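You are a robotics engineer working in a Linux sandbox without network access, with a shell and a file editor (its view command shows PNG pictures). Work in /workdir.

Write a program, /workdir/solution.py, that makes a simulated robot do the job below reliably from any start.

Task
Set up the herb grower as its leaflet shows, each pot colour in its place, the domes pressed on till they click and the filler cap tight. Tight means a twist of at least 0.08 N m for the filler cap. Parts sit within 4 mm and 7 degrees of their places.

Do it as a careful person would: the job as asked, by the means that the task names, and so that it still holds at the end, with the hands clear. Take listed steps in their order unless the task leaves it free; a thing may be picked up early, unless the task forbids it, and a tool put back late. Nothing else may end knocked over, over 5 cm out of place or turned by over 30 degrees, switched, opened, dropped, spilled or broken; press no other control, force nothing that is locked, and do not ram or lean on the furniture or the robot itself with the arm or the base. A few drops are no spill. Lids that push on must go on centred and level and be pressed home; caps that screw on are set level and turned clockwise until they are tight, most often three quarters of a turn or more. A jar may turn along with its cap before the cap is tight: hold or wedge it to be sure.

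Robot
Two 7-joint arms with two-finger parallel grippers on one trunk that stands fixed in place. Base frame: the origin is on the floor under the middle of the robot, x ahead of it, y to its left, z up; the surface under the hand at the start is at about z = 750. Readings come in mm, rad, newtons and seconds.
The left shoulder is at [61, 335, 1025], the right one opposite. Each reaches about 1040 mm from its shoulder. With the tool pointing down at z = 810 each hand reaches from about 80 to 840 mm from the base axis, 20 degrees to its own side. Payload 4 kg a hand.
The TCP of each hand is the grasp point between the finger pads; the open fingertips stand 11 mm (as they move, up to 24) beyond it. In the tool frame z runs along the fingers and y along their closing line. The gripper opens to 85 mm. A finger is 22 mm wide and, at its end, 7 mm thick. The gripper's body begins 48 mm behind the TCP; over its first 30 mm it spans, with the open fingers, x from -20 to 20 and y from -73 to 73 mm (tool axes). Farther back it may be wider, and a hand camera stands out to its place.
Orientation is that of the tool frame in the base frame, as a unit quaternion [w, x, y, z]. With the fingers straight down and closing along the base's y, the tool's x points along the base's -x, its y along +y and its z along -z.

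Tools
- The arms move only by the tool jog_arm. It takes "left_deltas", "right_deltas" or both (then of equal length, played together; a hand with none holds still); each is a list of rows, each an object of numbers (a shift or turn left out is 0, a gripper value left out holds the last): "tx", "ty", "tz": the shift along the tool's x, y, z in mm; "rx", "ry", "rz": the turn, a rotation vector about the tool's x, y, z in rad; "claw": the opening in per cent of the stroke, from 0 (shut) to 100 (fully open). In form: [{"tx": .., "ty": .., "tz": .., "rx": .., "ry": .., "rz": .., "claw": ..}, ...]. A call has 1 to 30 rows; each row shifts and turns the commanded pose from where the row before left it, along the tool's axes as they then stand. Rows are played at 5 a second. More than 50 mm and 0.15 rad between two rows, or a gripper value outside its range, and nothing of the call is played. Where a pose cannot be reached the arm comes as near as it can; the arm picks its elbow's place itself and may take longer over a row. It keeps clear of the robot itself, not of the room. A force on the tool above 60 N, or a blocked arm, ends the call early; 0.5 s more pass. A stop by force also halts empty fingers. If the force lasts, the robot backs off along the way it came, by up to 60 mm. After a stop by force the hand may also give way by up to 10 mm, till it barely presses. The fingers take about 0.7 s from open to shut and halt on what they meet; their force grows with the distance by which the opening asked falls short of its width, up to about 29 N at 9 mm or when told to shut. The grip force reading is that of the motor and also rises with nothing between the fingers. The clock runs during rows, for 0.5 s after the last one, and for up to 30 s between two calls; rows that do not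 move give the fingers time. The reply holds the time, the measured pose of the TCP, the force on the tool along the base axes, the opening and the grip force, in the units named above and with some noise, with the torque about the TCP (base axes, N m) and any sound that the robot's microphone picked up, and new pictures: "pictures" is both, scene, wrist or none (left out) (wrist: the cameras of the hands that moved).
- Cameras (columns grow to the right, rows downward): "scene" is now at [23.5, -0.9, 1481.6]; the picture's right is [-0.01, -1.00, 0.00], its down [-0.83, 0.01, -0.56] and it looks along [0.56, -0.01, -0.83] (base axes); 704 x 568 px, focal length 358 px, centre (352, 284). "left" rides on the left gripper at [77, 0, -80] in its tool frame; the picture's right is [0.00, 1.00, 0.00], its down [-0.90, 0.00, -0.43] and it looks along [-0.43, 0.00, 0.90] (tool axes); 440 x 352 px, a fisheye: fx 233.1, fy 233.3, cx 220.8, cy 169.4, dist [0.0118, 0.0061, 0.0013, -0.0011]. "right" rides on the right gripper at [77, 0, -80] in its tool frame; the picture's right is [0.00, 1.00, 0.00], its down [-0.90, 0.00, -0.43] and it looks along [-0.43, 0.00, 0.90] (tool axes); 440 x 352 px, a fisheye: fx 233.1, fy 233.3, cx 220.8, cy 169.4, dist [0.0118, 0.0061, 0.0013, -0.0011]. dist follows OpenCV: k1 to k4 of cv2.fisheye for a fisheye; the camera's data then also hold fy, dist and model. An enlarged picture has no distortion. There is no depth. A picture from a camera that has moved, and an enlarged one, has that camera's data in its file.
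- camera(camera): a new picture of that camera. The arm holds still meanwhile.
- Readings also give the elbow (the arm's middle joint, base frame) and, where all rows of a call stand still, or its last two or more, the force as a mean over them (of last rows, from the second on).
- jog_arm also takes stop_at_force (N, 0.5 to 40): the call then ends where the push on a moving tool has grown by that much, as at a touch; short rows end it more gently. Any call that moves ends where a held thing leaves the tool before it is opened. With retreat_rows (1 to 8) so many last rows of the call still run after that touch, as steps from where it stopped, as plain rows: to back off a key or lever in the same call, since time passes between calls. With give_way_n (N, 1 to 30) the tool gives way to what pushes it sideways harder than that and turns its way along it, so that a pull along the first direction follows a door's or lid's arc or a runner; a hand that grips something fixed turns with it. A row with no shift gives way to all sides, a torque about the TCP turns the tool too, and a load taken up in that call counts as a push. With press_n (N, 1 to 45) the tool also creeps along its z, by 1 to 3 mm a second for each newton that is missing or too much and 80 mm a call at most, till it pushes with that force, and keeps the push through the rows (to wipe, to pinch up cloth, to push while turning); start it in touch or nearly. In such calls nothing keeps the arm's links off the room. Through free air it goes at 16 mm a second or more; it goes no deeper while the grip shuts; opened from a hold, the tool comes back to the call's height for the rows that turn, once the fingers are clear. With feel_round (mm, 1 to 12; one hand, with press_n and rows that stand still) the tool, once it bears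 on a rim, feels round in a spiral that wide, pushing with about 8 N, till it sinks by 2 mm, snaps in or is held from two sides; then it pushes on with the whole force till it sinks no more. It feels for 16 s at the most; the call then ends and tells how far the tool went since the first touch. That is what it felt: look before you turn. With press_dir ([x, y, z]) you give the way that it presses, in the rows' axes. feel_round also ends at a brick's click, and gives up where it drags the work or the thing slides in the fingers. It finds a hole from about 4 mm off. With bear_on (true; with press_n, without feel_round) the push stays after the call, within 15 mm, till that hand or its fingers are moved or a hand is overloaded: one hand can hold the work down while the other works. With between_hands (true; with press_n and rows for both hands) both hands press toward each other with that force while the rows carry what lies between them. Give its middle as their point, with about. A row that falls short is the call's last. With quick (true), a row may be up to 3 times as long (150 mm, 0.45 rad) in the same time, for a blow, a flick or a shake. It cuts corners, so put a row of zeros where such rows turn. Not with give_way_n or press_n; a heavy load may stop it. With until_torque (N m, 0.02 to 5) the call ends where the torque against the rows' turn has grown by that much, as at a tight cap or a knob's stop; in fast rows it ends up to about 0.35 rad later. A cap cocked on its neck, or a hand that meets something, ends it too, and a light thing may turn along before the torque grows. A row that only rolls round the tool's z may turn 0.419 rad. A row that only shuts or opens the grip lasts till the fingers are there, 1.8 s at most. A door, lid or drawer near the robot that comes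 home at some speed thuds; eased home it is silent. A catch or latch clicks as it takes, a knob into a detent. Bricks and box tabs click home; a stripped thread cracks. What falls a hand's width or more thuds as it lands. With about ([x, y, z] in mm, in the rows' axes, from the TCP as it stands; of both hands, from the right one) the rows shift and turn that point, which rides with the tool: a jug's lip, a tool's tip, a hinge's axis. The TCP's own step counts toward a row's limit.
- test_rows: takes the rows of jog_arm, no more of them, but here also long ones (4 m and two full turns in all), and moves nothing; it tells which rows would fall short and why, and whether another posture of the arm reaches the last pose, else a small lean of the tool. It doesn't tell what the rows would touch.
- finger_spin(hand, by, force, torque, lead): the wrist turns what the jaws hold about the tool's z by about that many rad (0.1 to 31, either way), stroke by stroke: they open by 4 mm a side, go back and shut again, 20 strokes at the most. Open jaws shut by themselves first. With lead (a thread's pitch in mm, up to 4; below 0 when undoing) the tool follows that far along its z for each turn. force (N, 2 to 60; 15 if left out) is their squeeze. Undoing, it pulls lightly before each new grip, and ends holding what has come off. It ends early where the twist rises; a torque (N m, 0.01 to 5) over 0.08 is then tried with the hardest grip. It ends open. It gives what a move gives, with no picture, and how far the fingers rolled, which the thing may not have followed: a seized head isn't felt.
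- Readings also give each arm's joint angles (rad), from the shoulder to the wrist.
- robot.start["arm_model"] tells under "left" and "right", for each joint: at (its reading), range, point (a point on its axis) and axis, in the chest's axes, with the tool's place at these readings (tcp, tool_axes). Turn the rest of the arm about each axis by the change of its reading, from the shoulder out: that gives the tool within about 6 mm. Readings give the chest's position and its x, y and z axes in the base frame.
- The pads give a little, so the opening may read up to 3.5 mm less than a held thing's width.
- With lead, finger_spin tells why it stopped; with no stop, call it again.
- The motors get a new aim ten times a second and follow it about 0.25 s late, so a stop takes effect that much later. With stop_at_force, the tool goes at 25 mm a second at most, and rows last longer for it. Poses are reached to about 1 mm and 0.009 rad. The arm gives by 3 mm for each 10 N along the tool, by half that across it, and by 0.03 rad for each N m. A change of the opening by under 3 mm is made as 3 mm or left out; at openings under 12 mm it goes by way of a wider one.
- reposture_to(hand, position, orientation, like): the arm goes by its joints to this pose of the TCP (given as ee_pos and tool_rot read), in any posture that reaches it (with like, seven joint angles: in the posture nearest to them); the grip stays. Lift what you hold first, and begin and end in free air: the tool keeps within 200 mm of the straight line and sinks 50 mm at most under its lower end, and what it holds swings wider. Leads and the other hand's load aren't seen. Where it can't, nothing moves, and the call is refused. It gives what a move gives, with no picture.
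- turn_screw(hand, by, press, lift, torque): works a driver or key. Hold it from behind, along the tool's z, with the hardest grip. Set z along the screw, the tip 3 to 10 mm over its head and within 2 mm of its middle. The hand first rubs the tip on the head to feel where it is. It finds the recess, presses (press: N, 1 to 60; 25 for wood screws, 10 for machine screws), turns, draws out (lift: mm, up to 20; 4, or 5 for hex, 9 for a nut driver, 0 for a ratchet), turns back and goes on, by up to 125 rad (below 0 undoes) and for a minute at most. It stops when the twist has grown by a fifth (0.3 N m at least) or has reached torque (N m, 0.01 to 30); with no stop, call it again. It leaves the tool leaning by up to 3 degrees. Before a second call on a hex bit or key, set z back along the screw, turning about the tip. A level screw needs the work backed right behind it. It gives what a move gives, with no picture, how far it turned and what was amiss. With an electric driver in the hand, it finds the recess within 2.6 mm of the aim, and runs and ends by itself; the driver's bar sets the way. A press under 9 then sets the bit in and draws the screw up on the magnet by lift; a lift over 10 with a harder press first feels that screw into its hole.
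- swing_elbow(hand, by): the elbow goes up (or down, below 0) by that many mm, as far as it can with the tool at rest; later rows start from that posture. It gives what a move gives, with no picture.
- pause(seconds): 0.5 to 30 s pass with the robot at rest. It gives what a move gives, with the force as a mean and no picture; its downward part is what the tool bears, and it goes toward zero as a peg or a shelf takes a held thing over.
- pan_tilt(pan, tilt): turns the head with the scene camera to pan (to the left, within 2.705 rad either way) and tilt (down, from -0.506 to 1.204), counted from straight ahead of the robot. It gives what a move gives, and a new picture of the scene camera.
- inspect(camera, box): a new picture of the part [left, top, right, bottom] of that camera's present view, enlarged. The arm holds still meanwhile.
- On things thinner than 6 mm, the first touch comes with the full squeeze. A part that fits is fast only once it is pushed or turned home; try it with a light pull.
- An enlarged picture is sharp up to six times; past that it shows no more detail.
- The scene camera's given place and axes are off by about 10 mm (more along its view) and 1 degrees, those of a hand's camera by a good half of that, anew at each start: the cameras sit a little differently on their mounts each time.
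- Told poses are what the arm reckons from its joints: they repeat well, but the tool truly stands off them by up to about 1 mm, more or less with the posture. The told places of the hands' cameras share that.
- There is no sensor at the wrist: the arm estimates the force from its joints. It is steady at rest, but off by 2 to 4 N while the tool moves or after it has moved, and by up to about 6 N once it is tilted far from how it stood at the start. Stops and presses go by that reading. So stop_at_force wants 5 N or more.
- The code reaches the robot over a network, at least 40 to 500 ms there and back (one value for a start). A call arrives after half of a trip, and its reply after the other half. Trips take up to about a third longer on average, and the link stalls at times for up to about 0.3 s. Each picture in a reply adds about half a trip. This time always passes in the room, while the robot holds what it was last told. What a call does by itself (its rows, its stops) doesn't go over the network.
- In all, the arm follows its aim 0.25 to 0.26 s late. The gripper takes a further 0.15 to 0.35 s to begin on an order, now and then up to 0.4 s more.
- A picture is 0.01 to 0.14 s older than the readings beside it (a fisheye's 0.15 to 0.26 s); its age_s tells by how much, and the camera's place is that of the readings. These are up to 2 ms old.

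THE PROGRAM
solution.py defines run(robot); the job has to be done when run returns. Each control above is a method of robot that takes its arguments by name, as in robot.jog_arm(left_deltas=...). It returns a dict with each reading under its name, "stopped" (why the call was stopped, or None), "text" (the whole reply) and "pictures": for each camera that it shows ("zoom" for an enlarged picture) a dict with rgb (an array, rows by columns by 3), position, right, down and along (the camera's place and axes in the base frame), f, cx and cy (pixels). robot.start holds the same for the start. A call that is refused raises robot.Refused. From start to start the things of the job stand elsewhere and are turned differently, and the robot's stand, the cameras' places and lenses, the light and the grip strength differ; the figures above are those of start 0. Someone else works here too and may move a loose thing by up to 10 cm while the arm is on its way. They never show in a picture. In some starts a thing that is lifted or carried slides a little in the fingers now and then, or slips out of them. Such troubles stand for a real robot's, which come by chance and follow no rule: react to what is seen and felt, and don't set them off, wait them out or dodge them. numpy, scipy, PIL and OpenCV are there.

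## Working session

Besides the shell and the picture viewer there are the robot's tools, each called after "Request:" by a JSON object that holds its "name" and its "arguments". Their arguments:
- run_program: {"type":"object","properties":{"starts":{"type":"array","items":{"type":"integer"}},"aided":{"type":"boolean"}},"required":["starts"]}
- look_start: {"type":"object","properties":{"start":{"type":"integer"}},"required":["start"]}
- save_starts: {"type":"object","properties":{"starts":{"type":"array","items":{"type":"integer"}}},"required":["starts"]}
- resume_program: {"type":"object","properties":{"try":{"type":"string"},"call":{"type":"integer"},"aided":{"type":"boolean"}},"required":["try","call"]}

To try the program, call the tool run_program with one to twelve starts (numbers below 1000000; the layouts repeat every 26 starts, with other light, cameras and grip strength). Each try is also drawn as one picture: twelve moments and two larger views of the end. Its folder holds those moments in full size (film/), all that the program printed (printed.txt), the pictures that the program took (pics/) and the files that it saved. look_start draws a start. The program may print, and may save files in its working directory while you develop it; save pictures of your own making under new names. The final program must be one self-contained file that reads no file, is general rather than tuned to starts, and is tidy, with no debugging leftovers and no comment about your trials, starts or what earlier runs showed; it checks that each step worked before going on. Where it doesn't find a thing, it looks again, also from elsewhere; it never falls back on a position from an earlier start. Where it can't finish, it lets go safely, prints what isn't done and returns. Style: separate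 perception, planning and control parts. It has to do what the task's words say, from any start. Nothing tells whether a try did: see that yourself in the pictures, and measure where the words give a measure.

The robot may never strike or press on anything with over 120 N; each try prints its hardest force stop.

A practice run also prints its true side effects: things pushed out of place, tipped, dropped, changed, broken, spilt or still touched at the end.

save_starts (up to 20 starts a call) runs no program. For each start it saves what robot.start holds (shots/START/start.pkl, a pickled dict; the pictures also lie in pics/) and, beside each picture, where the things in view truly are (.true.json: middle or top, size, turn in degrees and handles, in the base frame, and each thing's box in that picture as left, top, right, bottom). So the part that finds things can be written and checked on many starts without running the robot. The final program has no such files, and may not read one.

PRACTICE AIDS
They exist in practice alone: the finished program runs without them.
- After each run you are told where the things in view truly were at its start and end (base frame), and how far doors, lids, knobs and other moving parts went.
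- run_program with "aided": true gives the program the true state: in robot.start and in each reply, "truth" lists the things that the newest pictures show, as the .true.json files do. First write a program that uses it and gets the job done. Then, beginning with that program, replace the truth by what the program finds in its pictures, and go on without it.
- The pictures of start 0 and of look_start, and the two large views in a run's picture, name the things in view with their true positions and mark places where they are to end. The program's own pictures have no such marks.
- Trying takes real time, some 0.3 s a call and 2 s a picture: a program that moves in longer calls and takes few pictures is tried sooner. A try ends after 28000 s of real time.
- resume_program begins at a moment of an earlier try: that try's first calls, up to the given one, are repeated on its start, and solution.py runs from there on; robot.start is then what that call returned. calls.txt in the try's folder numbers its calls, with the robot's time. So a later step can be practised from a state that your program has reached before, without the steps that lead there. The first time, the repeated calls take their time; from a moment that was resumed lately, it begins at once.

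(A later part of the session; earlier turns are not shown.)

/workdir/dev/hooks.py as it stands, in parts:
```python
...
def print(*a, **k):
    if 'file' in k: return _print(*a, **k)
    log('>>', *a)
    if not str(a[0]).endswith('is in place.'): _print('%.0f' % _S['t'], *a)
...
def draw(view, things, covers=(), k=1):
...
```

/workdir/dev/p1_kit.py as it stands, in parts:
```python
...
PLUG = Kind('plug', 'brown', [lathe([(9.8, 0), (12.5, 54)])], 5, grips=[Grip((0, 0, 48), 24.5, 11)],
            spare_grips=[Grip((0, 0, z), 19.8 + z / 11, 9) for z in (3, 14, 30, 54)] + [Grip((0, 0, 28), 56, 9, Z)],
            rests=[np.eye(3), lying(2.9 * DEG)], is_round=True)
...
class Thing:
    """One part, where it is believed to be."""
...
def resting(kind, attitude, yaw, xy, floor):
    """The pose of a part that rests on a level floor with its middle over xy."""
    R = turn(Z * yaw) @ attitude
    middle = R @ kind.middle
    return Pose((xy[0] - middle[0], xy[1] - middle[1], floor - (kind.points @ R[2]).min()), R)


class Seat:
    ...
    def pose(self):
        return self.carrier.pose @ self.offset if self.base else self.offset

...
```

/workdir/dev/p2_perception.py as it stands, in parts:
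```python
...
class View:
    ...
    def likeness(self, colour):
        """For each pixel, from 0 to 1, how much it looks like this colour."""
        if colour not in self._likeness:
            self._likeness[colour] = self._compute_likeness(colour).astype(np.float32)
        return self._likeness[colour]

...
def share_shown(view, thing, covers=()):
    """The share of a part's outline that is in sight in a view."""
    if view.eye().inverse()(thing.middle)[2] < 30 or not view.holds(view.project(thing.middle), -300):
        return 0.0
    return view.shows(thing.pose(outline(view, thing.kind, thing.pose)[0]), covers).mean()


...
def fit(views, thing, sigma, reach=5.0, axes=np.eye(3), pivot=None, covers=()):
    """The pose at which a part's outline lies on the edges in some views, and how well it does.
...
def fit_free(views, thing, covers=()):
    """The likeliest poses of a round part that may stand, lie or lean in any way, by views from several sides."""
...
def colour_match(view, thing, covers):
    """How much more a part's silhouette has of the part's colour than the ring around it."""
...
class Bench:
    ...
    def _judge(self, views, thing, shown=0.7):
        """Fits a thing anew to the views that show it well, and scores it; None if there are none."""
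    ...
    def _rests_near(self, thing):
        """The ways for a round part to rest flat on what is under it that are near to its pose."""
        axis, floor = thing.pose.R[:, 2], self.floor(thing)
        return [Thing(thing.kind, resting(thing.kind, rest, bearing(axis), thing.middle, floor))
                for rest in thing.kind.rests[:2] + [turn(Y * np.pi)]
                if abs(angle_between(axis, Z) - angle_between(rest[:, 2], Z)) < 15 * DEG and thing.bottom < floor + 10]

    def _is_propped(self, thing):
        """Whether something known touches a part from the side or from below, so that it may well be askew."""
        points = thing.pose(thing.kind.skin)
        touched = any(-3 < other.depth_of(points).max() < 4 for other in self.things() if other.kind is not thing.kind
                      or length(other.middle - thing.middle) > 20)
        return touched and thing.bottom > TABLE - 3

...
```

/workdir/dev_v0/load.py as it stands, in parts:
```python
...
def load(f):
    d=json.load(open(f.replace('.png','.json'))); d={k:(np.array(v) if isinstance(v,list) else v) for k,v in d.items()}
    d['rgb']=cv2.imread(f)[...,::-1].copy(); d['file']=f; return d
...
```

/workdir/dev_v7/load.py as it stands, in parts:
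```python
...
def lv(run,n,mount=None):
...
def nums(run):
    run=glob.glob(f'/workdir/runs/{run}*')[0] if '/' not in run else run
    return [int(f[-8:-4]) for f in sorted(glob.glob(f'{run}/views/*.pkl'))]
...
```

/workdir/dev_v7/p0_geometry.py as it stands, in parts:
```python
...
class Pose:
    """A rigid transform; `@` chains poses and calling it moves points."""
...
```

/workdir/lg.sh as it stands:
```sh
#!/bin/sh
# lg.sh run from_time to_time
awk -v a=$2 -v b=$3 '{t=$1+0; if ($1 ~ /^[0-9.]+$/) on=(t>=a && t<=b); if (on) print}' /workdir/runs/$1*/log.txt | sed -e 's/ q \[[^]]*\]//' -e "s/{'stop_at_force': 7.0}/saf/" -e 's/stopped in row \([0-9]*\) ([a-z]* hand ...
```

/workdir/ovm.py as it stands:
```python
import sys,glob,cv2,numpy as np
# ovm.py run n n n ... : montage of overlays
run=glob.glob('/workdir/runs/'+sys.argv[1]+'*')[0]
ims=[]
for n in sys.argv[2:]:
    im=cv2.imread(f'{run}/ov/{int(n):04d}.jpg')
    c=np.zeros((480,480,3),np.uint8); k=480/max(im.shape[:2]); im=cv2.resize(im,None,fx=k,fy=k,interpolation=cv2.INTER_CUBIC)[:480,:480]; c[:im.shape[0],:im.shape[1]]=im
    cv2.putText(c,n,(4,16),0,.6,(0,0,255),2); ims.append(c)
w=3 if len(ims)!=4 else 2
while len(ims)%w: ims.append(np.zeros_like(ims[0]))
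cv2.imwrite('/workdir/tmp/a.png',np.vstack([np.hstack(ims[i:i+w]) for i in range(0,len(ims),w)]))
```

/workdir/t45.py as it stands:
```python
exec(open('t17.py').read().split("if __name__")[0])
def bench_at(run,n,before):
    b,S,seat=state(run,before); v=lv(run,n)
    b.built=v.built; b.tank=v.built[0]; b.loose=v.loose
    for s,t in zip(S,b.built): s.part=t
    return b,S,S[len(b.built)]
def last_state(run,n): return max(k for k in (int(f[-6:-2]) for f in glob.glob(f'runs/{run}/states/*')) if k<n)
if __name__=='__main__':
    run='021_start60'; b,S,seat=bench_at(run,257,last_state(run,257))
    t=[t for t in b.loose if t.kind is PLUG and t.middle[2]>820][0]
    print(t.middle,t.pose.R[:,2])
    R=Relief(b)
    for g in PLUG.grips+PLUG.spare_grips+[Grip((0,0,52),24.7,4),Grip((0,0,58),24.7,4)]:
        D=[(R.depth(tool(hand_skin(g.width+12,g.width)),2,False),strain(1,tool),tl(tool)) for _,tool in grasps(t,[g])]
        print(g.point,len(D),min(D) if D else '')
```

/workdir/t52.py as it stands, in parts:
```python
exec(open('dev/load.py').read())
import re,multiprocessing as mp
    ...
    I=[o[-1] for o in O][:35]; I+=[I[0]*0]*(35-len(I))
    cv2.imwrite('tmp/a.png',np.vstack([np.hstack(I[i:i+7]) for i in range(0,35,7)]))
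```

```bash
cd /workdir && for s in 118 120 122 127; do echo "--- $s"; grep -n "FORCED\|notice" runs/026_start$s/log.txt | cut -c1-150 | tail -n +2| head -8; done; ./lg.sh 026_start119 1090 1125 220; ./lg.sh 026_start118 100 170 220
```

```text
--- 118
51: 117.9     notice [51] 1.7s lamp pole [559.1 459.2 756. ] tilt 90 0.96; pot deck [511.  295.3 765.5] 0.77
58: 130.7     notice [57] 1.3s lamp pole [559.1 459.2 756. ] tilt 90 0.96; pot deck [414.  288.  765.5] 0.86; green pot [680.5 282.2 775.5] 0.82
60: 134.7     notice [60] 1.2s lamp pole [559.1 459.2 756. ] tilt 90 0.96; pot deck [414.  288.2 765.5] 0.84; green pot [680.5 282.2 775.5] 0.82
63: 142.9     notice [63] 1.8s pot deck [413.5 287.9 765.5] 0.71
69: 153.4 FORCED DROP of pot deck at [-87.  61. 135.]
85: 175.9     notice [81] 0.9s dome [426.3 -74.  768.5] 0.84; plug [466.3  36.7 777. ] 0.65
90: 193.1     notice [84, 87, 90, 93] 7.3s lamp [ 655.2 -242.9  765.9] 0.97
120: 224.4     notice [99, 102, 105, 108] 8.5s lamp [ 655.  -242.9  765.9] 0.97
--- 120
52:  98.3     notice [51] 0.9s pot deck [593.8 290.8 765.5] 0.77
58: 105.1 FORCED DROP of pot deck at [ 11. 143. 128.]
74: 122.0     notice [69] 0.8s yellow pot [762.3  99.6 775.5] 0.83; dome [748.9  69.2 768.5] 0.82; dome [459.2  10.4 768.5] 0.80
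79: 134.3     notice [72, 75, 78, 81] 10.7s lamp pole [559.1 496.9 756. ] tilt 90 0.97
110: 161.0     notice [87, 90, 93, 96] 11.1s lamp pole [559.1 496.9 756. ] tilt 90 0.97
141: 185.1     notice [101, 104, 107, 110] 9.4s lamp pole [559.1 496.6 756. ] tilt 90 0.95
172: 207.2     notice [115, 118, 121, 124] 8.7s lamp pole [559.1 496.6 756. ] tilt 90 0.95
207: 233.2     notice [130, 133, 136, 139] 10.3s lamp pole [559.2 496.7 756. ] tilt 90 0.96
--- 122
54: 100.4     notice [51] 1.1s pot deck [536.2 293.4 765.5] 0.91; purple pot [489.7 496.  775.5] tilt 180 0.75; plug [570.5 575.6 761.2] tilt 87 0.53
60: 107.5 FORCED DROP of pot deck at [ 13.  71. 128.]
76: 124.5     notice [69] 1.1s plug [405.2  98.7 777. ] 0.86; green pot [733.2 169.3 775.5] 0.78; rack [695.4 169.9 762.5] 0.59
81: 138.8     notice [72, 75, 78, 81] 9.9s lamp [ 706.9 -269.1  765.9] 0.96
111: 166.7     notice [87, 90, 93, 96] 9.5s lamp [ 707.  -269.3  765.9] 0.95
140: 189.7     notice [101, 104, 107, 110] 8.0s lamp [ 707.  -269.3  765.9] 0.95
167: 210.7     notice [115, 118, 121, 124] 9.6s lamp pole [638.9 469.4 756. ] tilt 90 0.93
200: 238.0     notice [130, 133, 136, 139] 9.3s rack [ 504.  -287.3  762.5] 0.93
--- 127
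51: 100.0     notice [51] 1.3s lamp pole [513.7 482.5 756. ] tilt 90 0.98; green pot [377.6 151.  775.5] 0.79; pot deck [554.5 296.  765.5] 0.75
57: 107.4 FORCED DROP of pot deck at [-51. 106. 128.]
73: 124.0     notice [69] 0.7s green pot [376.8 151.4 775.5] 0.77
78: 136.4     notice [72, 75, 78, 81] 10.1s lamp pole [513.5 482.9 756. ] tilt 90 0.97
107: 165.9     notice [87, 90, 93, 96] 8.5s lamp pole [513.5 482.9 756. ] tilt 90 0.97
136: 191.7     notice [102, 105, 108, 111] 8.6s lamp pole [514.  482.9 756. ] tilt 90 0.97
165: 214.2     notice [116, 119, 122, 125] 8.8s lamp pole [514.  482.9 756. ] tilt 90 0.97
196: 236.7     notice [130, 133, 136, 139] 10.0s lamp pole [513.7 482.8 756. ] tilt 90 0.97
1090.1 #560 l 15 [ 417.8 518.9 1078.9] yaw 0 tilt 10 F [0.6, -0.3, 0.0] g 84.8 
1094.0 #562 r 13 [ 651.2 -198.8 945.7] yaw 5 tilt 25 F [1.5, 0.9, -1.7] g 85.1 
1094.0 notice [563] 0.5s lamp [ 685.6 -197.2 765.9] 0.88
1094.0 plan lamp [ 685.6 -197.2 765.9] 0.1s cost 3.6 side -1 pick [ 730.2 -193.6 783.1] yaw 5 tilt 25 gap 54 drop 0.0 -> seat [643.1 58.4 972.8] yaw -1 tilt 25
1097.8 #565 r 6 [ 729.8 -193.8 822.1] yaw 5 tilt 25 F [0.7, 0.6, -2.8] g 54.1 
1097.8 fit 566 lamp q 0.90 moved [0.3 0.1 0. ] [-0. -0. -0.1] true-err [ 0.9 -1.1 -0.1] tilt 0 yaw -85.0
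1101.3 #567 r 10 {'stop_at_force': 7} [ 729.6 -193.8 783. ] yaw 5 tilt 25 F [1.2, 1.7, -1.9] g 54.1 
1103.5 #568 r 1 [ 729.6 -193.8 783.2] yaw 5 tilt 25 F [1.3, 1.9, -1.8] g 28.4 
1103.5 FORCED DROP of lamp at [ 20. -253. 71.]
1107.2 #570 r 11 [ 582.5 -193.3 821.5] yaw 5 tilt 25 F [0.6, 0.9, -2.3] g 40.9 
1108.8 #571 r 1 [ 582.5 -193.2 821.5] yaw 5 tilt 25 F [0.7, 0.9, -2.2] g 0.0 
1108.8 >> Looking again: the lamp left the fingers.
1110.3 #572 r 3 [ 582.2 -193. 861.4] yaw 5 tilt 25 F [1.5, 1.4, -3.4] g 0.0 
1112.6 #574 r 5 [ 549.9 -196.9 974.8] yaw 5 tilt 25 F [0.0, 1.2, -1.8] g 85.1 
1112.6 notice [575] 0.4s rack [ 505.3 -238.1 762.5] 0.73
1117.0 #577 r 11 [ 419.6 -520.6 1079.3] yaw -0 tilt 10 F [-0.2, 1.6, -1.9] g 85.1 
1119.2 #579 l 5 [ 430.2 500.1 1150.1] yaw -0 tilt 25 F [0.9, -0.7, -0.1] g 85.1 
1122.9 #582 l 9 [ 720. 499. 1149.] yaw -0 tilt 25 F [1.4, -1.0, 0.5] g 85.1 
 117.9 #50 l 9 [580.6 305.9 994.9] yaw 9 tilt 0 F [1.7, 0.5, 0.2] g 85.3 
 117.9 notice [51] 1.7s lamp pole [559.1 459.2 756. ] tilt 90 0.96; pot deck [511. 295.3 765.5] 0.77
 117.9 plan pot deck [511. 295.3 765.5] 0.1s cost 1.5 side 1 pick [491.3 292.1 788.8] yaw 9 tilt 0 gap 36 drop 0.0 -> seat [544.7 10. 850.4] yaw -0 tilt -0
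 123.1 #53 l 7 [490.2 290.5 819.6] yaw 9 tilt 0 F [0.8, 0.8, 0.6] g 36.5 
 123.1 fit 54 pot deck q 0.06 moved [-0.3 -0.4 -0. ] [-0. -0. 0.3] 
 123.1 >> The pot deck is not where it was.
 123.1 plan pot deck [511. 295.3 765.5] 0.1s cost 1.8 side 1 pick [491.3 292.1 788.8] yaw -171 tilt 0 gap 36 drop 0.0 -> seat [544.7 10. 850.4] yaw 180 tilt 0
 130.7 #56 l 27 [443.5 285.1 994.2] yaw -171 tilt 0 F [0.3, -0.7, -1.0] g 84.8 
 130.7 notice [57] 1.3s lamp pole [559.1 459.2 756. ] tilt 90 0.96; pot deck [414. 288. 765.5] 0.86; green pot [680.5 282.2 775.5] 0.82
 134.7 #59 l 3 [446.8 285.3 983.1] yaw -171 tilt -0 F [0.1, -0.5, 0.6] g 84.8 
 134.7 notice [60] 1.2s lamp pole [559.1 459.2 756. ] tilt 90 0.96; pot deck [414. 288.2 765.5] 0.84; green pot [680.5 282.2 775.5] 0.82
 134.7 plan pot deck [414. 288.2 765.5] 0.1s cost 1.7 side 1 pick [395.4 290.4 789.7] yaw -7 tilt -5 gap 36 drop 0.0 -> seat [545.9 10. 851.2] yaw -0 tilt -5
 142.9 #62 l 24 [503. 277.2 987. ] yaw -7 tilt -5 F [-1.2, -0.2, -1.0] g 84.8 
 142.9 notice [63] 1.8s pot deck [413.5 287.9 765.5] 0.71
 142.9 plan pot deck [413.5 287.9 765.5] 0.0s cost 1.7 side 1 pick [394.9 290.2 789.7] yaw -7 tilt -5 gap 36 drop 0.0 -> seat [545.9 10. 851.2] yaw -0 tilt -5
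 148.3 #65 l 7 [394.3 289.6 820.6] yaw -7 tilt -5 F [1.4, 0.3, 0.0] g 35.9 
 148.3 fit 66 pot deck q 0.52 moved [1.4 0.4 0. ] [-0. 0. 0.] true-err [0.9 0.3 0.5] tilt 0 yaw -97.0
 151.6 #67 l 8 {'stop_at_force': 7} [395. 291. 789.4] yaw -7 tilt -5 F [0.4, 0.4, 1.7] g 35.9 
 153.4 #68 l 1 [395. 291. 789.7] yaw -7 tilt -5 F [-0.5, 0.5, 0.5] g 10.0 
 153.4 FORCED DROP of pot deck at [-87. 61. 135.]
 158.3 #70 l 18 [477.5 70.8 884.6] yaw -1 tilt -5 F [1.0, -0.1, -0.1] g 22.4 
 159.9 #71 l 1 [477.5 70.8 884.7] yaw -1 tilt -5 F [1.0, -0.1, -0.2] g 0.0 
 159.9 >> Looking again: the pot deck left the fingers.
 161.4 #72 l 3 [477.5 70.7 924.3] yaw -1 tilt -5 F [1.2, 0.0, -0.2] g 0.0 
 164.2 #74 l 6 [ 569. 10.9 1010.3] yaw 0 tilt 12 F [0.0, -0.5, -1.5] g 85.3 
 164.2 fit 75 pot deck q 0.21 moved [2. 0.2 0. ] [0. 0. 0.1] 
 164.2 fit 75 pot deck q 0.21 moved [-0.1 0.1 -0. ] [ 0. -0. -2.] 
 164.2 fit 75 pot deck q 0.21 moved [-0.1 0. -0.1] [ 0. -0. -0.] 
 164.2 fit 75 pot deck q 0.36 moved [ 2.3 -2.8 -2.6] [-1.6 -0.3 0.1] 
 169.7 #77 l 15 [ 564.8 49.6 1004.9] yaw 90 tilt 0 F [1.3, 0.2, -0.3] g 85.3 
 169.7 fit 78 pot deck q 0.17 moved [-0.6 1.4 -0. ] [0. 0. 0.1] 
 169.7 fit 78 pot deck q 0.32 moved [-0.6 -0.9 -0. ] [ 0. 0. -0.9] 
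 169.7 fit 78 pot deck q 0.33 moved [-0. 0. -0.3] [ 0. 0. -0.] 
 169.7 fit 78 pot deck q 0.17 moved [2.1 0.3 0.1] [-0.1 -0.1 0.2] 
```

```bash
cd /workdir && cat > t53.py <<'E'
exec(open('dev/load.py').read())
ims=[]
for run,ns in (('026_start118',(75,78,81)),('026_start120',(63,66,69)),('026_start122',(63,66,69)),('026_start127',(63,66,69)),('026_start119',(575,))):
    N=nums(run)
    for n in ns:
        n=min(N,key=lambda k:abs(k-n)); v=lv(run,n); im=cv2.resize(v.raw[...,::-1],(400,400)); cv2.putText(im,run[-3:]+' %d'%n,(4,16),0,.6,(0,0,255),2); ims.append(im)
        print(run,n,[(t['name'],t.get('centre'),t.get('tilt'),t.get('yaw')) for t in v.truth or [] if 'deck' in t['name'] or t['name'].endswith('lamp')])
while len(ims)%4: ims.append(ims[0]*0)
cv2.imwrite('tmp/a.png',np.vstack([np.hstack(ims[i:i+4]) for i in range(0,len(ims),4)]))
E
python3 t53.py
```

```text
026_start118 75 [('pot deck', [444.0, 122.0, 799.0], 31, -97.0), ('grow lamp', [656.0, -243.0, 766.0], 0, 77.0)]
026_start118 78 [('pot deck', [444.0, 122.0, 799.0], 31, -97.0), ('grow lamp', [656.0, -243.0, 766.0], 0, 77.0)]
026_start118 81 [('pot deck', [444.0, 122.0, 799.0], 31, -97.0), ('grow lamp', [656.0, -243.0, 766.0], 0, 77.0)]
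026_start120 63 [('pot deck', [632.0, 200.0, 798.0], 31, 11.0), ('grow lamp', [732.0, -230.0, 766.0], 0, -88.0)]
026_start120 66 [('pot deck', [632.0, 200.0, 798.0], 31, 11.0), ('grow lamp', [732.0, -230.0, 766.0], 0, -88.0)]
026_start120 69 [('pot deck', [632.0, 200.0, 798.0], 31, 11.0), ('grow lamp', [732.0, -230.0, 766.0], 0, -88.0)]
026_start122 63 [('pot deck', [590.0, 111.0, 832.0], 6, -55.0), ('grow lamp', [708.0, -269.0, 766.0], 0, -91.0)]
026_start122 66 [('pot deck', [590.0, 111.0, 832.0], 6, -55.0), ('grow lamp', [708.0, -269.0, 766.0], 0, -91.0)]
026_start122 69 [('pot deck', [590.0, 111.0, 832.0], 6, -55.0), ('grow lamp', [708.0, -269.0, 766.0], 0, -91.0)]
026_start127 63 [('pot deck', [525.0, 214.0, 802.0], 19, -78.0), ('grow lamp', [688.0, -276.0, 766.0], 0, -91.0)]
026_start127 66 [('pot deck', [525.0, 214.0, 802.0], 19, -78.0), ('grow lamp', [688.0, -276.0, 766.0], 0, -91.0)]
026_start127 69 [('pot deck', [525.0, 214.0, 802.0], 19, -78.0), ('grow lamp', [688.0, -276.0, 766.0], 0, -91.0)]
026_start119 575 [('pot deck', [565.0, 61.0, 827.0], 0, -90.0), ('grow lamp', [584.0, -197.0, 776.0], 10, -84.0)]
```

View /workdir/tmp/a.png

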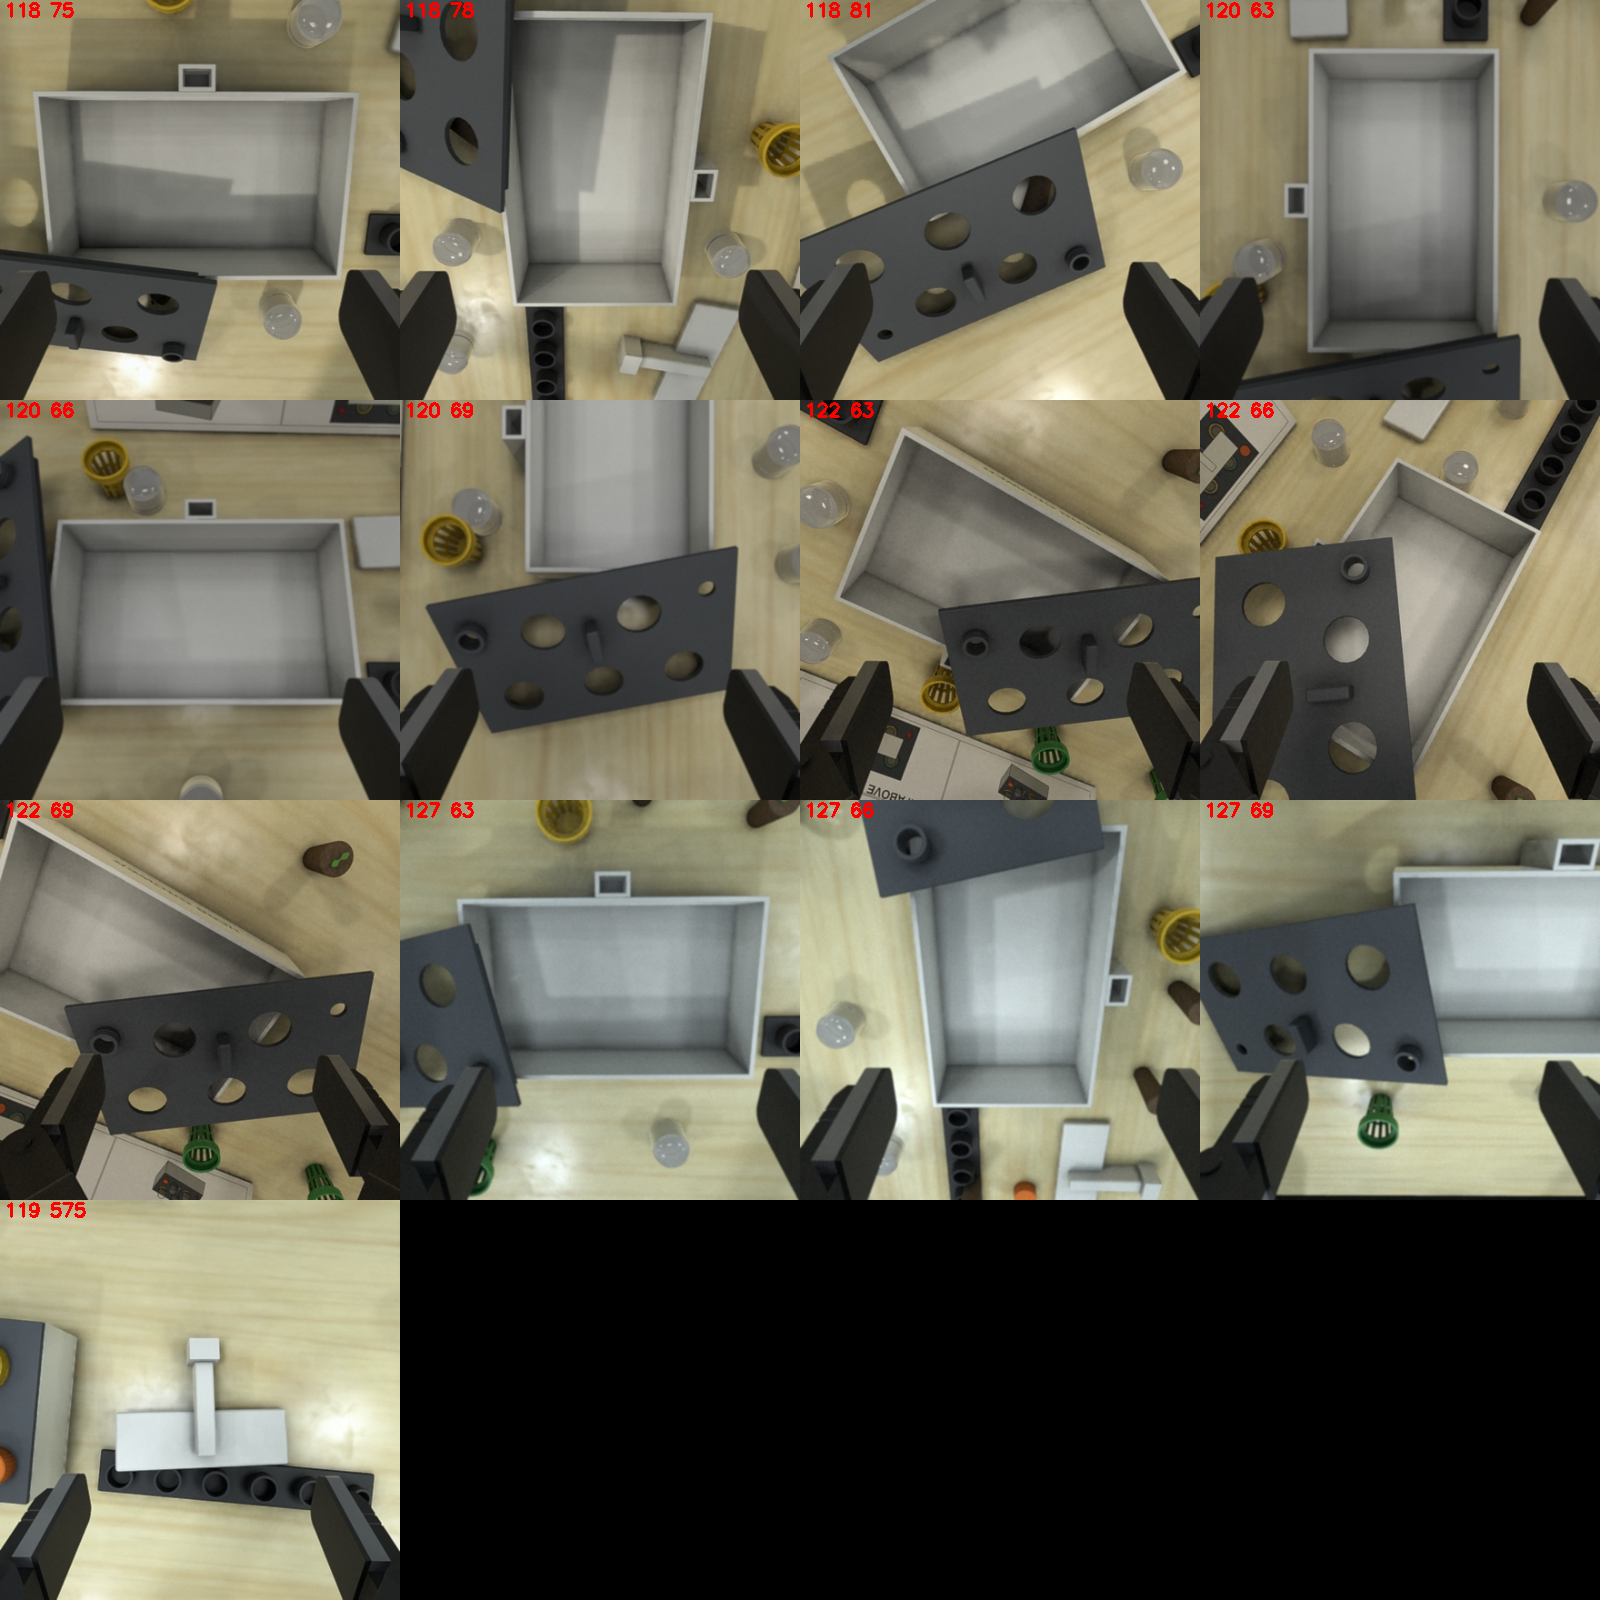

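```bash
cd /workdir && for s in 116 124 126; do echo "--- $s"; cat runs/026_start$s/printed.txt | cut -c1-100; grep  "FORCED\|study\|spot\|NONE" runs/026_start$s/log.txt | cut -c1-190 | head -24; done
```

```text
--- 116
203 Looking again: the yellow pot left the fingers.
216 The yellow pot is not where it was.
281 Starting this step anew: no grasp on a yellow pot is free.
378 Starting this step anew: no grasp on a yellow pot is free.
483 Giving up: no grasp on a yellow pot is free.
505 Not in place: yellow pot, green pot, plug, plug, plug, plug, plug, dome, dome, dome, dome, dome,
 198.5 FORCED DROP of yellow pot at [ 96.  57. 154.]
 206.1   plan yellow pot [677.5 -21.8 768.7] 1.3s NONE
 216.1   plan yellow pot [677.5 -21.8 768.7] 0.9s NONE
 223.8   plan yellow pot [677.5 -21.8 768.7] 1.0s NONE
 238.6     study [136, 139, 142] 3.8s yellow pot [661.  329.2 775.5] -> [661.  328.9 775.5] tilt 0 bottom 750.0 0.90 true-err [-0.  -0.1 -0.5] tilt 0 yaw -42.0
 269.7   plan yellow pot [677.5 -21.8 768.7] 1.0s NONE
 280.7     study [161, 164, 167] 3.7s yellow pot [677.5 -21.8 768.7] -> [677.5 -22.  767.4] tilt 79 bottom 748.1 0.80 true-err [ 0.5 -0.  -0.6] tilt 78 yaw 29.0
 280.7   plan yellow pot [677.5 -22.  767.4] 1.0s NONE
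 305.9     spot [173, 176, 179] yellow pot None [('pot deck', [565.0, -40.0, 827.0], 0), ('purple net pot', [600.0, -40.0, 810.0], 0), ('yellow net pot', [600.0, -115.0, 810.0], 0), ('green 
 352.6   plan yellow pot [677.  -22.4 767.4] 1.0s NONE
 378.2     study [213, 216, 219] 3.7s yellow pot [677.  -22.4 767.4] -> [677.5 -22.2 767.6] tilt 79 bottom 748.3 0.82 true-err [ 0.5 -0.2 -0.4] tilt 78 yaw 29.0
 378.2   plan yellow pot [677.5 -22.2 767.6] 1.0s NONE
 412.6     spot [225, 228, 231] yellow pot None [('pot deck', [565.0, -40.0, 827.0], 0), ('purple net pot', [600.0, -40.0, 810.0], 0), ('yellow net pot', [600.0, -115.0, 810.0], 0), ('green 
 458.2   plan yellow pot [676.9 -21.9 767.6] 0.9s NONE
 483.4     study [265, 268, 271] 3.4s yellow pot [676.9 -21.9 767.6] -> [677.1 -22.  768.7] tilt 77 bottom 750.0 0.77 true-err [ 0.1 -0.   0.7] tilt 78 yaw 29.0
 483.4   plan yellow pot [677.1 -22.  768.7] 1.0s NONE
--- 124
199 Looking again: the purple pot left the fingers.
459 Starting this step anew: no grasp on a purple pot is free.
570 Starting this step anew: no grasp on a purple pot is free.
682 Giving up: no grasp on a purple pot is free.
701 Not in place: purple pot, yellow pot, yellow pot, green pot, plug, plug, plug, plug, plug, dome,
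 191.1 FORCED DROP of purple pot at [ 29.  42. 164.]
 222.3     spot [115, 118, 121] purple pot [606.   40.4 844. ] [('pot deck', [566.0, -40.0, 827.0], 0), ('purple net pot', [606.0, 40.0, 847.0], 54), ('green net pot', [601.0, 35.0, 810.0], 
 240.7     study [124, 127, 130] 3.6s purple pot [606.   40.4 844. ] -> [607.1  41.4 848. ] tilt 55 bottom 822.7 0.85 true-err [1.1 1.4 1. ] tilt 54 yaw -117.0
 270.6     spot [141, 144, 147] purple pot [601.9  36.6 844. ] [('pot deck', [566.0, -40.0, 827.0], 0), ('purple net pot', [606.0, 40.0, 847.0], 54), ('green net pot', [601.0, 35.0, 810.0], 
 294.1     study [154, 157, 160] 3.8s purple pot [601.9  36.6 844. ] -> [606.7  40.6 847.5] tilt 55 bottom 822.3 0.86 true-err [0.7 0.6 0.5] tilt 54 yaw -117.0
 344.8     spot [174, 177, 180] purple pot [601.8  36.7 844. ] [('pot deck', [566.0, -40.0, 827.0], 0), ('purple net pot', [606.0, 40.0, 847.0], 54), ('green net pot', [601.0, 35.0, 810.0], 
 368.8     study [187, 190, 193] 3.6s purple pot [601.8  36.7 844. ] -> [606.8  40.7 847.7] tilt 55 bottom 822.5 0.85 true-err [0.8 0.7 0.7] tilt 54 yaw -117.0
 403.8     study [199, 202, 205] 3.7s purple pot [606.8  40.7 847.7] -> [607.2  41.3 848. ] tilt 55 bottom 822.7 0.86 true-err [1.2 1.3 1. ] tilt 54 yaw -117.0
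 434.4     spot [216, 219, 222] purple pot [601.5  36.5 844. ] [('pot deck', [566.0, -40.0, 827.0], 0), ('purple net pot', [606.0, 40.0, 847.0], 54), ('green net pot', [601.0, 35.0, 810.0], 
 459.0     study [229, 232, 235] 3.4s purple pot [601.5  36.5 844. ] -> [606.8  40.8 847.6] tilt 55 bottom 822.3 0.83 true-err [0.8 0.8 0.6] tilt 54 yaw -117.0
 492.2     spot [241, 244, 247] purple pot [601.9  36.6 844. ] [('pot deck', [566.0, -40.0, 827.0], 0), ('purple net pot', [606.0, 40.0, 847.0], 54), ('green net pot', [601.0, 35.0, 810.0], 
 517.7     study [254, 257, 260] 3.9s purple pot [601.9  36.6 844. ] -> [606.8  40.7 847.4] tilt 55 bottom 822.1 0.86 true-err [0.8 0.7 0.4] tilt 54 yaw -117.0
 546.4     spot [263, 270, 273] purple pot [613.9  48.3 854. ] [('pot deck', [566.0, -40.0, 827.0], 0), ('purple net pot', [606.0, 40.0, 847.0], 54), ('green net pot', [601.0, 35.0, 810.0], 
 570.3     study [280, 283, 286] 3.7s purple pot [613.9  48.3 854. ] -> [606.9  40.7 847.6] tilt 55 bottom 822.4 0.87 true-err [0.9 0.7 0.6] tilt 54 yaw -117.0
 604.1     spot [292, 295, 298] purple pot [601.9  35.8 844. ] [('pot deck', [566.0, -40.0, 827.0], 0), ('purple net pot', [606.0, 40.0, 847.0], 54), ('green net pot', [601.0, 35.0, 810.0], 
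 627.6     study [305, 308, 311] 3.1s purple pot [601.9  35.8 844. ] -> [606.8  40.7 847.6] tilt 55 bottom 822.3 0.85 true-err [0.8 0.7 0.6] tilt 54 yaw -117.0
 657.4     spot [314, 321, 324] purple pot [613.9  48.  854. ] [('pot deck', [566.0, -40.0, 827.0], 0), ('purple net pot', [606.0, 40.0, 847.0], 54), ('green net pot', [601.0, 35.0, 810.0], 
 682.3     study [331, 334, 337] 3.5s purple pot [613.9  48.  854. ] -> [606.9  40.7 848. ] tilt 55 bottom 822.8 0.87 true-err [0.9 0.7 1. ] tilt 54 yaw -117.0
--- 126
411 Looking again: the plug left the fingers.
564 Starting this step anew: no plug is in sight.
688 Giving up: no plug is in sight.
698 Not in place: plug, dome, dome, dome, dome, dome, filler cap, level float, lamp pole, lamp.
 391.4     study [245, 248, 251] 3.7s plug [ 622.2 -400.3  777. ] -> [ 622.8 -400.   777. ] tilt 0 bottom 750.0 0.91 true-err [-0.2 -0.   0. ] tilt 0 yaw -88.0
 405.1 FORCED DROP of plug at [-27. -82. 167.]
 435.6     spot [272, 275, 278] plug [ 627.8 -144.3  833.9] [('seedling plug', [650.0, 36.0, 815.0], 0), ('seedling plug', [650.0, -40.0, 815.0], 0), ('seedling plug', [647.0, -115.0, 815.0]
 450.0     study [281, 284, 287] 3.3s plug [ 627.8 -144.3  833.9] -> None
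 465.6     spot [290, 293, 296] plug [ 627.9 -144.1  833.9] [('seedling plug', [650.0, 36.0, 815.0], 0), ('seedling plug', [650.0, -40.0, 815.0], 0), ('seedling plug', [647.0, -115.0, 815.0]
 479.4     study [299, 302, 305] 3.0s plug [ 627.9 -144.1  833.9] -> None
 585.5     spot [367, 370, 373] plug [ 627.7 -144.2  833.9] [('seedling plug', [650.0, 36.0, 815.0], 0), ('seedling plug', [650.0, -40.0, 815.0], 0), ('seedling plug', [647.0, -115.0, 815.0]
 598.7     study [376, 379, 382] 3.1s plug [ 627.7 -144.2  833.9] -> None
```

```bash
cd /workdir && python3 ovm.py 026_start116 161 164 167 && cp tmp/a.png tmp/a1.png && python3 ovm.py 026_start124 124 127 130 && cp tmp/a.png tmp/a2.png && python3 ovm.py 026_start126 281 284 287 && python3 -c "
import cv2,numpy as np
cv2.imwrite('tmp/a.png',np.vstack([cv2.imread('tmp/a%s.png'%k) for k in ('1','2','')]))"; cat t17.py; grep "spot" runs/026_start126/log.txt | head -1
```

```text
exec(open('/workdir/dev/load.py').read())
import zlib
def state(run,n):
    d=pickle.loads(zlib.decompress(open(glob.glob(f'/workdir/runs/{run}*/states/{n:04d}.z')[0],'rb').read()))
    T=lambda L:[Thing(KN[n],Pose(p,R),q) for n,p,R,q in L]
    built=T(d['built']); b=Bench(built[0]); b.built=built; b.loose=T(d['loose']); b.clutter=d['clutter']
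    S=leaflet()
    for s,t in zip(S,built): s.part=t
    return b,S,S[len(built)]
def tl(p):
    c=turn_onto(p.R[:,2],-Z)@p.R[:,0]
    return '%s yaw %.0f tilt %.0f'%(p.p.round(1),np.degrees(bearing(c)),np.degrees(np.arcsin(p.R[2,0])))
def chain(b,thing,seat):
    put=False
    for i in range(4):
        t0=time.time(); p=plan_part(thing,seat,b,put,[])
        if p is None: print('NONE %.1fs'%(time.time()-t0)); return
        end=p.seat.pose@p.symmetry
        print('  %.1fs cost %.1f side %d grip %s gap %.0f pick %s -> %s %s tilt %.0f'%(time.time()-t0,p.cost,p.side,p.grip.point,p.gap,tl(p.pick),'seat' if p.seat is seat else 'STOP',tl(end@thing.pose.inverse()@p.pick),np.degrees(angle_between(end.R[:,2],Z))))
        if p.seat is seat: return
        thing.pose=end; put=True
if __name__=='__main__':
    b,S,seat=state('015_start21',253)
    chain(b,b.parts(PLUG)[0],seat)
    for n,rest in ((89,1),(89,2)):
        b,S,seat=state('015_start21',n); t=b.parts(seat.kind)[0]; t.pose=resting(t.kind,t.kind.rests[rest],1.0,(430,250),TABLE); print(t.kind.name,rest); chain(b,t,seat)
    for R in (lying(0),turn(Y*np.pi)):
        b,S,seat=state('015_start1',sorted(int(f[-6:-2]) for f in glob.glob('runs/015_start1/states/*'))[11]); t=b.parts(seat.kind)[0]; t.pose=resting(t.kind,R,1.0,(430,250),TABLE); print(t.kind.name); chain(b,t,seat)
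 435.6     spot [272, 275, 278] plug [ 627.8 -144.3  833.9] [('seedling plug', [650.0, 36.0, 815.0], 0), ('seedling plug', [650.0, -40.0, 815.0], 0), ('seedling plug', [647.0, -115.0, 815.0], 0), ('seedling plug', [628.0, -145.0, 836.0], 87), ('seedling plug', [584.0, 1.0, 815.0], 0)]
```

View /workdir/tmp/a.png

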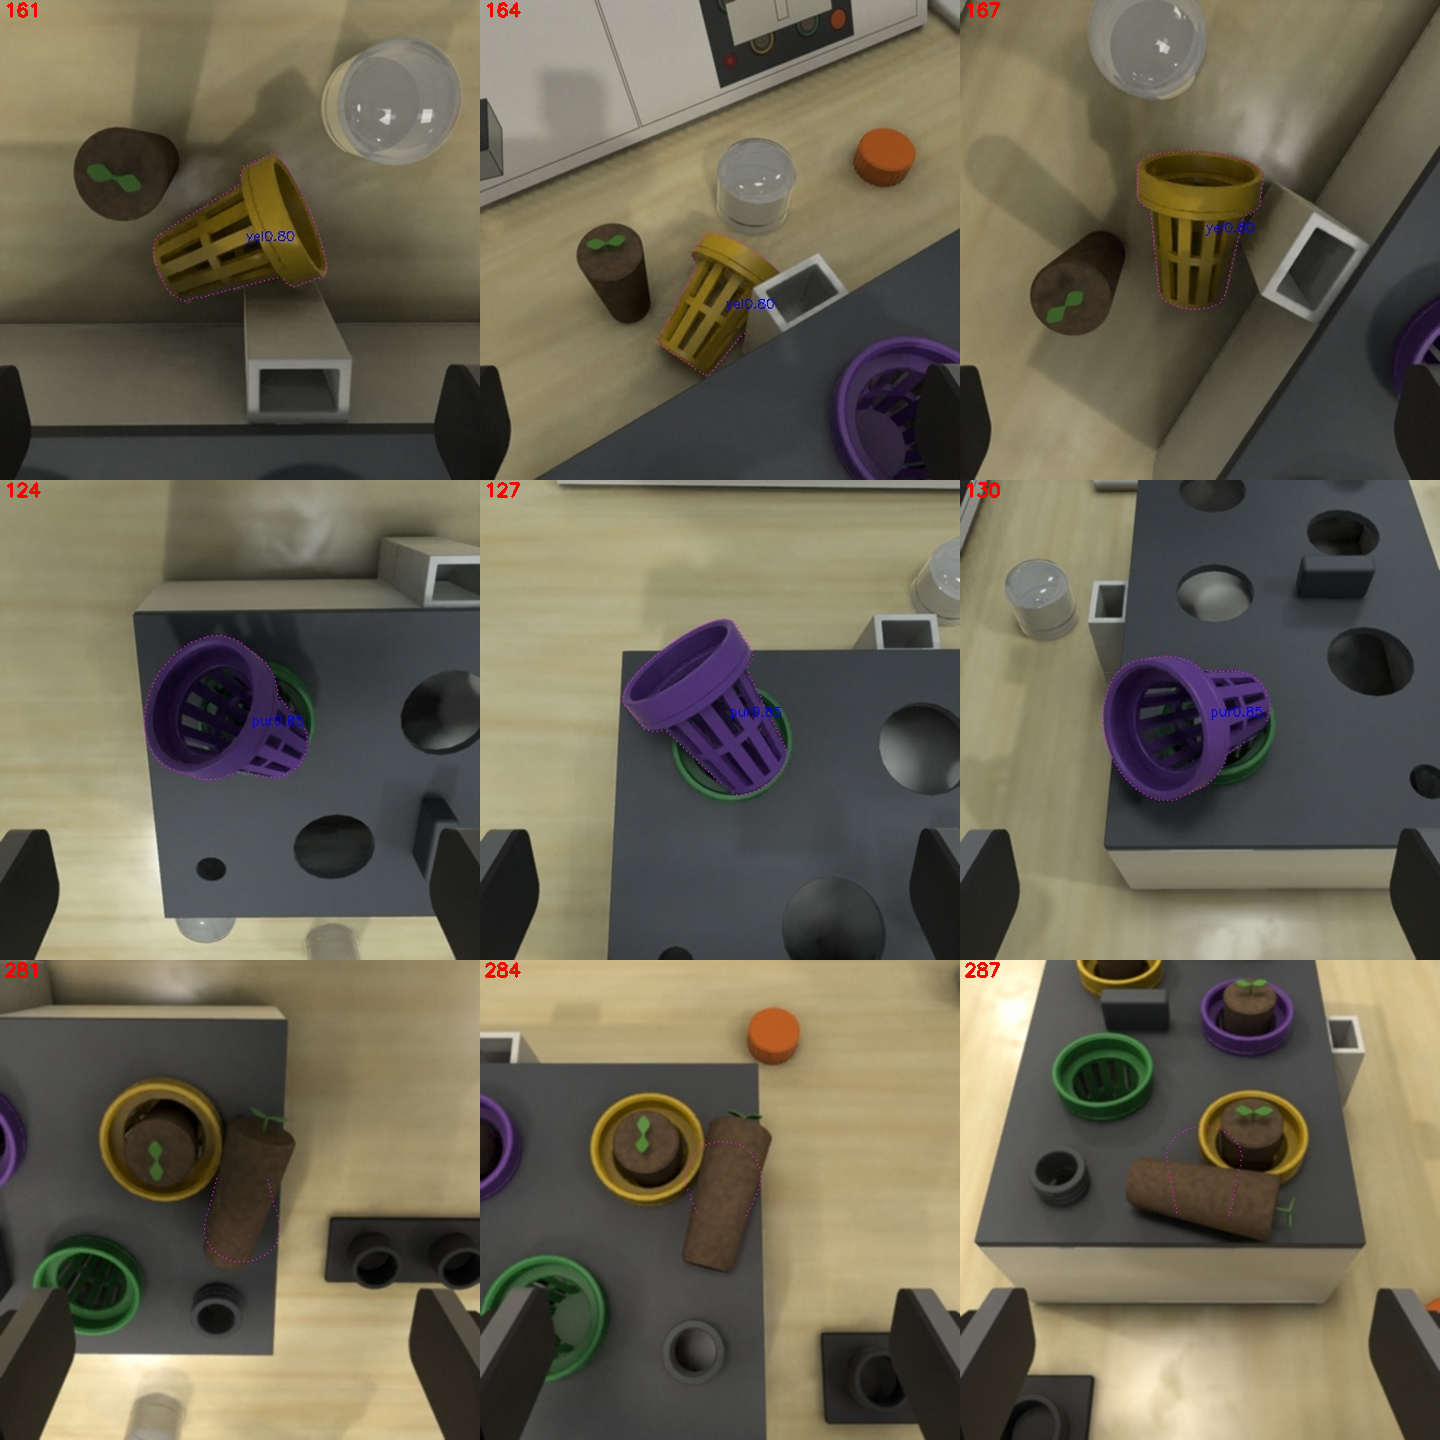

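```bash
cd /workdir && ./lg.sh 026_start124 222 300 170 | head -40; cat > t54.py <<'E'
exec(open('t45.py').read().split("if __name__=='__main__':\n    run")[0])
run='026_start126'; b,S,seat=bench_at(run,281,last_state(run,281)); V=[lv(run,n) for n in (281,284,287)]
t=Thing(PLUG,Pose(np.array([627.8,-144.3,833.9])-PLUG.middle))
for p in fit_free(V,t,b.built):
    g=Thing(PLUG,p); s=b._judge(V,g,.4); print(g.middle,p.R[:,2],'%.1f'%g.bottom,b._is_propped(g),s and s.score,[ (r.middle,r.pose.R[:,2],b._judge(V,r,.4).score) for r in b._rests_near(g)])
g=Thing(PLUG,resting(PLUG,PLUG.rests[1],-.15,(628,-145),824)); s=b._judge(V,g,.4); print(s.middle,s.score,[share_shown(v,s,b.built) for v in V])
print(fit(V,g,(3,3,3,.15,.15,.15),4.,covers=b.built)[1],[colour_match(v,s,[]) for v in V])
cv2.imwrite('tmp/a.png',np.vstack([np.hstack([draw(v,[(s,M)]) for v in V]),np.hstack([cv2.cvtColor((v.likeness('brown')*255).astype(np.uint8),cv2.COLOR_GRAY2BGR) for v in V])]))
E
python3 t54.py
```

```text
 222.3 #120 l 16 [567. 78.5 961.9] yaw -90 tilt 55 F [2.7, 2.2, 0.3] g 85.1 
 222.3 fit 121 pot deck q 0.93 moved [-1.3 -0.6 0. ] [-0. -0. -0.1] true-err [0. 0.4 0. ] tilt 0 yaw -90.0
 222.3 notice [115, 118, 121] 5.4s rack [ 506. -337.1 762.5] 0.94
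 lamp [ 694.7 -304.2 765.9] 0.93
 dome [ 302.4 -401.3 768.5] 0.91
 plug [ 396.4 -324.3 777. ] 0.91
 plug [ 610.5 -438.2 777. ] 0.90
 plug [ 559.9 -435.8 777. ] 0.89
 green pot [663.3 399.4 775.5] 0.88
 dome [705.3 -89.8 768.5] 0.88
 dome [ 390.9 -196.5 768.5] 0.87
 level float [ 694.2 -501.6 790. ] 0.85
 plug [ 525.6 -518.7 761.2] tilt 87 0.82
 filler cap [ 585.2 -306.6 757. ] 0.81
 dome [444.7 64. 768.5] 0.81
 dome [386.6 -19.8 768.5] 0.81
 lamp pole [521.9 399.2 756. ] tilt 90 0.80
 yellow pot [805.7 254.6 775.5] 0.80
 yellow pot [876.4 350.9 775.5] 0.75
 plug [ 511.9 -172.4 777. ] 0.69
 lamp pole [590.9 701. 756. ] tilt 90 0.57
 lamp pole [881. 716.3 756. ] tilt 90 0.54
 dome [ 528.9 -703.7 769. ] tilt 90 0.53
 dome [ 517.1 -662.3 768.5] 0.52
 222.3 spot [115, 118, 121] purple pot [606. 40.4 844. ] [('pot deck', [566.0, -40.0, 827.0], 0), ('purple net pot', [606.0, 40.0, 847.0], 54), ('green net pot', [601.0, 
 232.6 #123 l 17 [606.2 40.8 926.9] yaw -0 tilt 0 F [1.0, 0.7, -0.4] g 85.1 
 235.8 #126 l 8 [552.6 39.5 907.2] yaw 0 tilt 40 F [2.2, 3.0, 0.4] g 85.1 
 240.7 #129 l 15 [606. 108.6 891.6] yaw -90 tilt 55 F [1.2, 0.0, -2.1] g 85.1 
 240.7 study [124, 127, 130] 3.6s purple pot [606. 40.4 844. ] -> [607.1 41.4 848. ] tilt 55 bottom 822.7 0.85 true-err [1.1 1.4 1. ] tilt 54 yaw -117.0
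 240.7 plan purple pot [607.1 41.4 848. ] 0.3s cost 3.4 side 1 pick [620.2 52.9 871.6] yaw 41 tilt -5 gap 71 drop 10.1 -> seat [592. -43.5 837.8] yaw 25 tilt 50
 250.1 #132 l 20 [611.6 43.1 940.6] yaw 30 tilt 0 F [1.5, 1.3, -1.5] g 85.1 
 250.1 notice [133] 0.4s dome [386.6 -19.8 768.5] 0.81; dome [475.4 112.6 769. ] tilt 90 0.59
 253.1 #135 l 6 [ 577.4 25.2 1072.5] yaw 30 tilt 25 F [0.1, 0.0, -2.1] g 85.1 
 253.1 notice [136] 0.8s dome [443.8 65. 768.5] 0.94; dome [705.3 -89.8 768.5] 0.88; dome [386.6 -19.8 768.5] 0.81
 258.3 #138 l 14 [ 419.1 519.6 1079.8] yaw 0 tilt 10 F [0.7, 0.7, -2.1] g 85.1 
 262.1 #140 r 14 [ 549. -39. 1005.5] yaw -0 tilt 20 F [-0.3, 0.8, 1.1] g 85.1 
 262.1 fit 141 pot deck q 0.94 moved [ 0.1 -0.4 0. ] [ 0. -0. 0.] true-err [0.1 0. 0. ] tilt 0 yaw -90.0
 265.5 #143 r 9 [465.4 19.1 961.3] yaw -30 tilt 55 F [0.8, 0.9, 3.0] g 85.1 
 265.5 fit 144 pot deck q 0.87 moved [ 0.5 -0.5 0. ] [-0. 0. 0.] true-err [ 0.6 -0.5 0. ] tilt 0 yaw -90.0
 270.6 #146 r 16 [ 508.5 -142.3 962.5] yaw 60 tilt 55 F [-0.3, 0.6, 0.6] g 85.1 
[ 647.39 -149.59  827.81] [-1.   -0.01  0.05] 816.6 True 0.07296465140029187 []
[ 628.02 -149.11  824.08] [1.   0.03 0.08] 812.2 True 0.09858950164307223 []
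[ 638.12 -151.58  815.34] [ 0.93 -0.09 -0.36] 794.1 True 0.07111773883433942 []
[ 647.39 -149.59  827.81] [-1.   -0.01  0.05] 816.6 True 0.07296465140029187 []
[ 629.33 -149.65  825.81] [ 0.98 -0.02  0.18] 811.3 True 0.30194766277767554 []
[ 634.85 -150.94  817.97] [-0.77  0.08 -0.63] 791.2 True 0.3167440892652909 []
[ 631.41 -149.98  815.59] [-0.88  0.03 -0.47] 791.8 True None []
[ 628.73 -147.67  823.92] [ 0.84 -0.1   0.53] 801.2 True 0.455620102108457 []
[ 639.99 -151.11  815.37] [ 0.9  -0.07 -0.44] 792.3 True 0.10682839505106723 []
[ 641.32 -149.93  820.85] [-0.8   0.25  0.54] 797.9 True 0.2098965897734662 []
[ 627.85 -144.48  835.15] 0.6729036070867431 [np.float64(1.0), np.float64(1.0), np.float64(1.0)]
0.8654545454545455 [np.float64(0.8538915919456236), np.float64(0.8728687083070226), np.float64(0.8887885136225836)]
```

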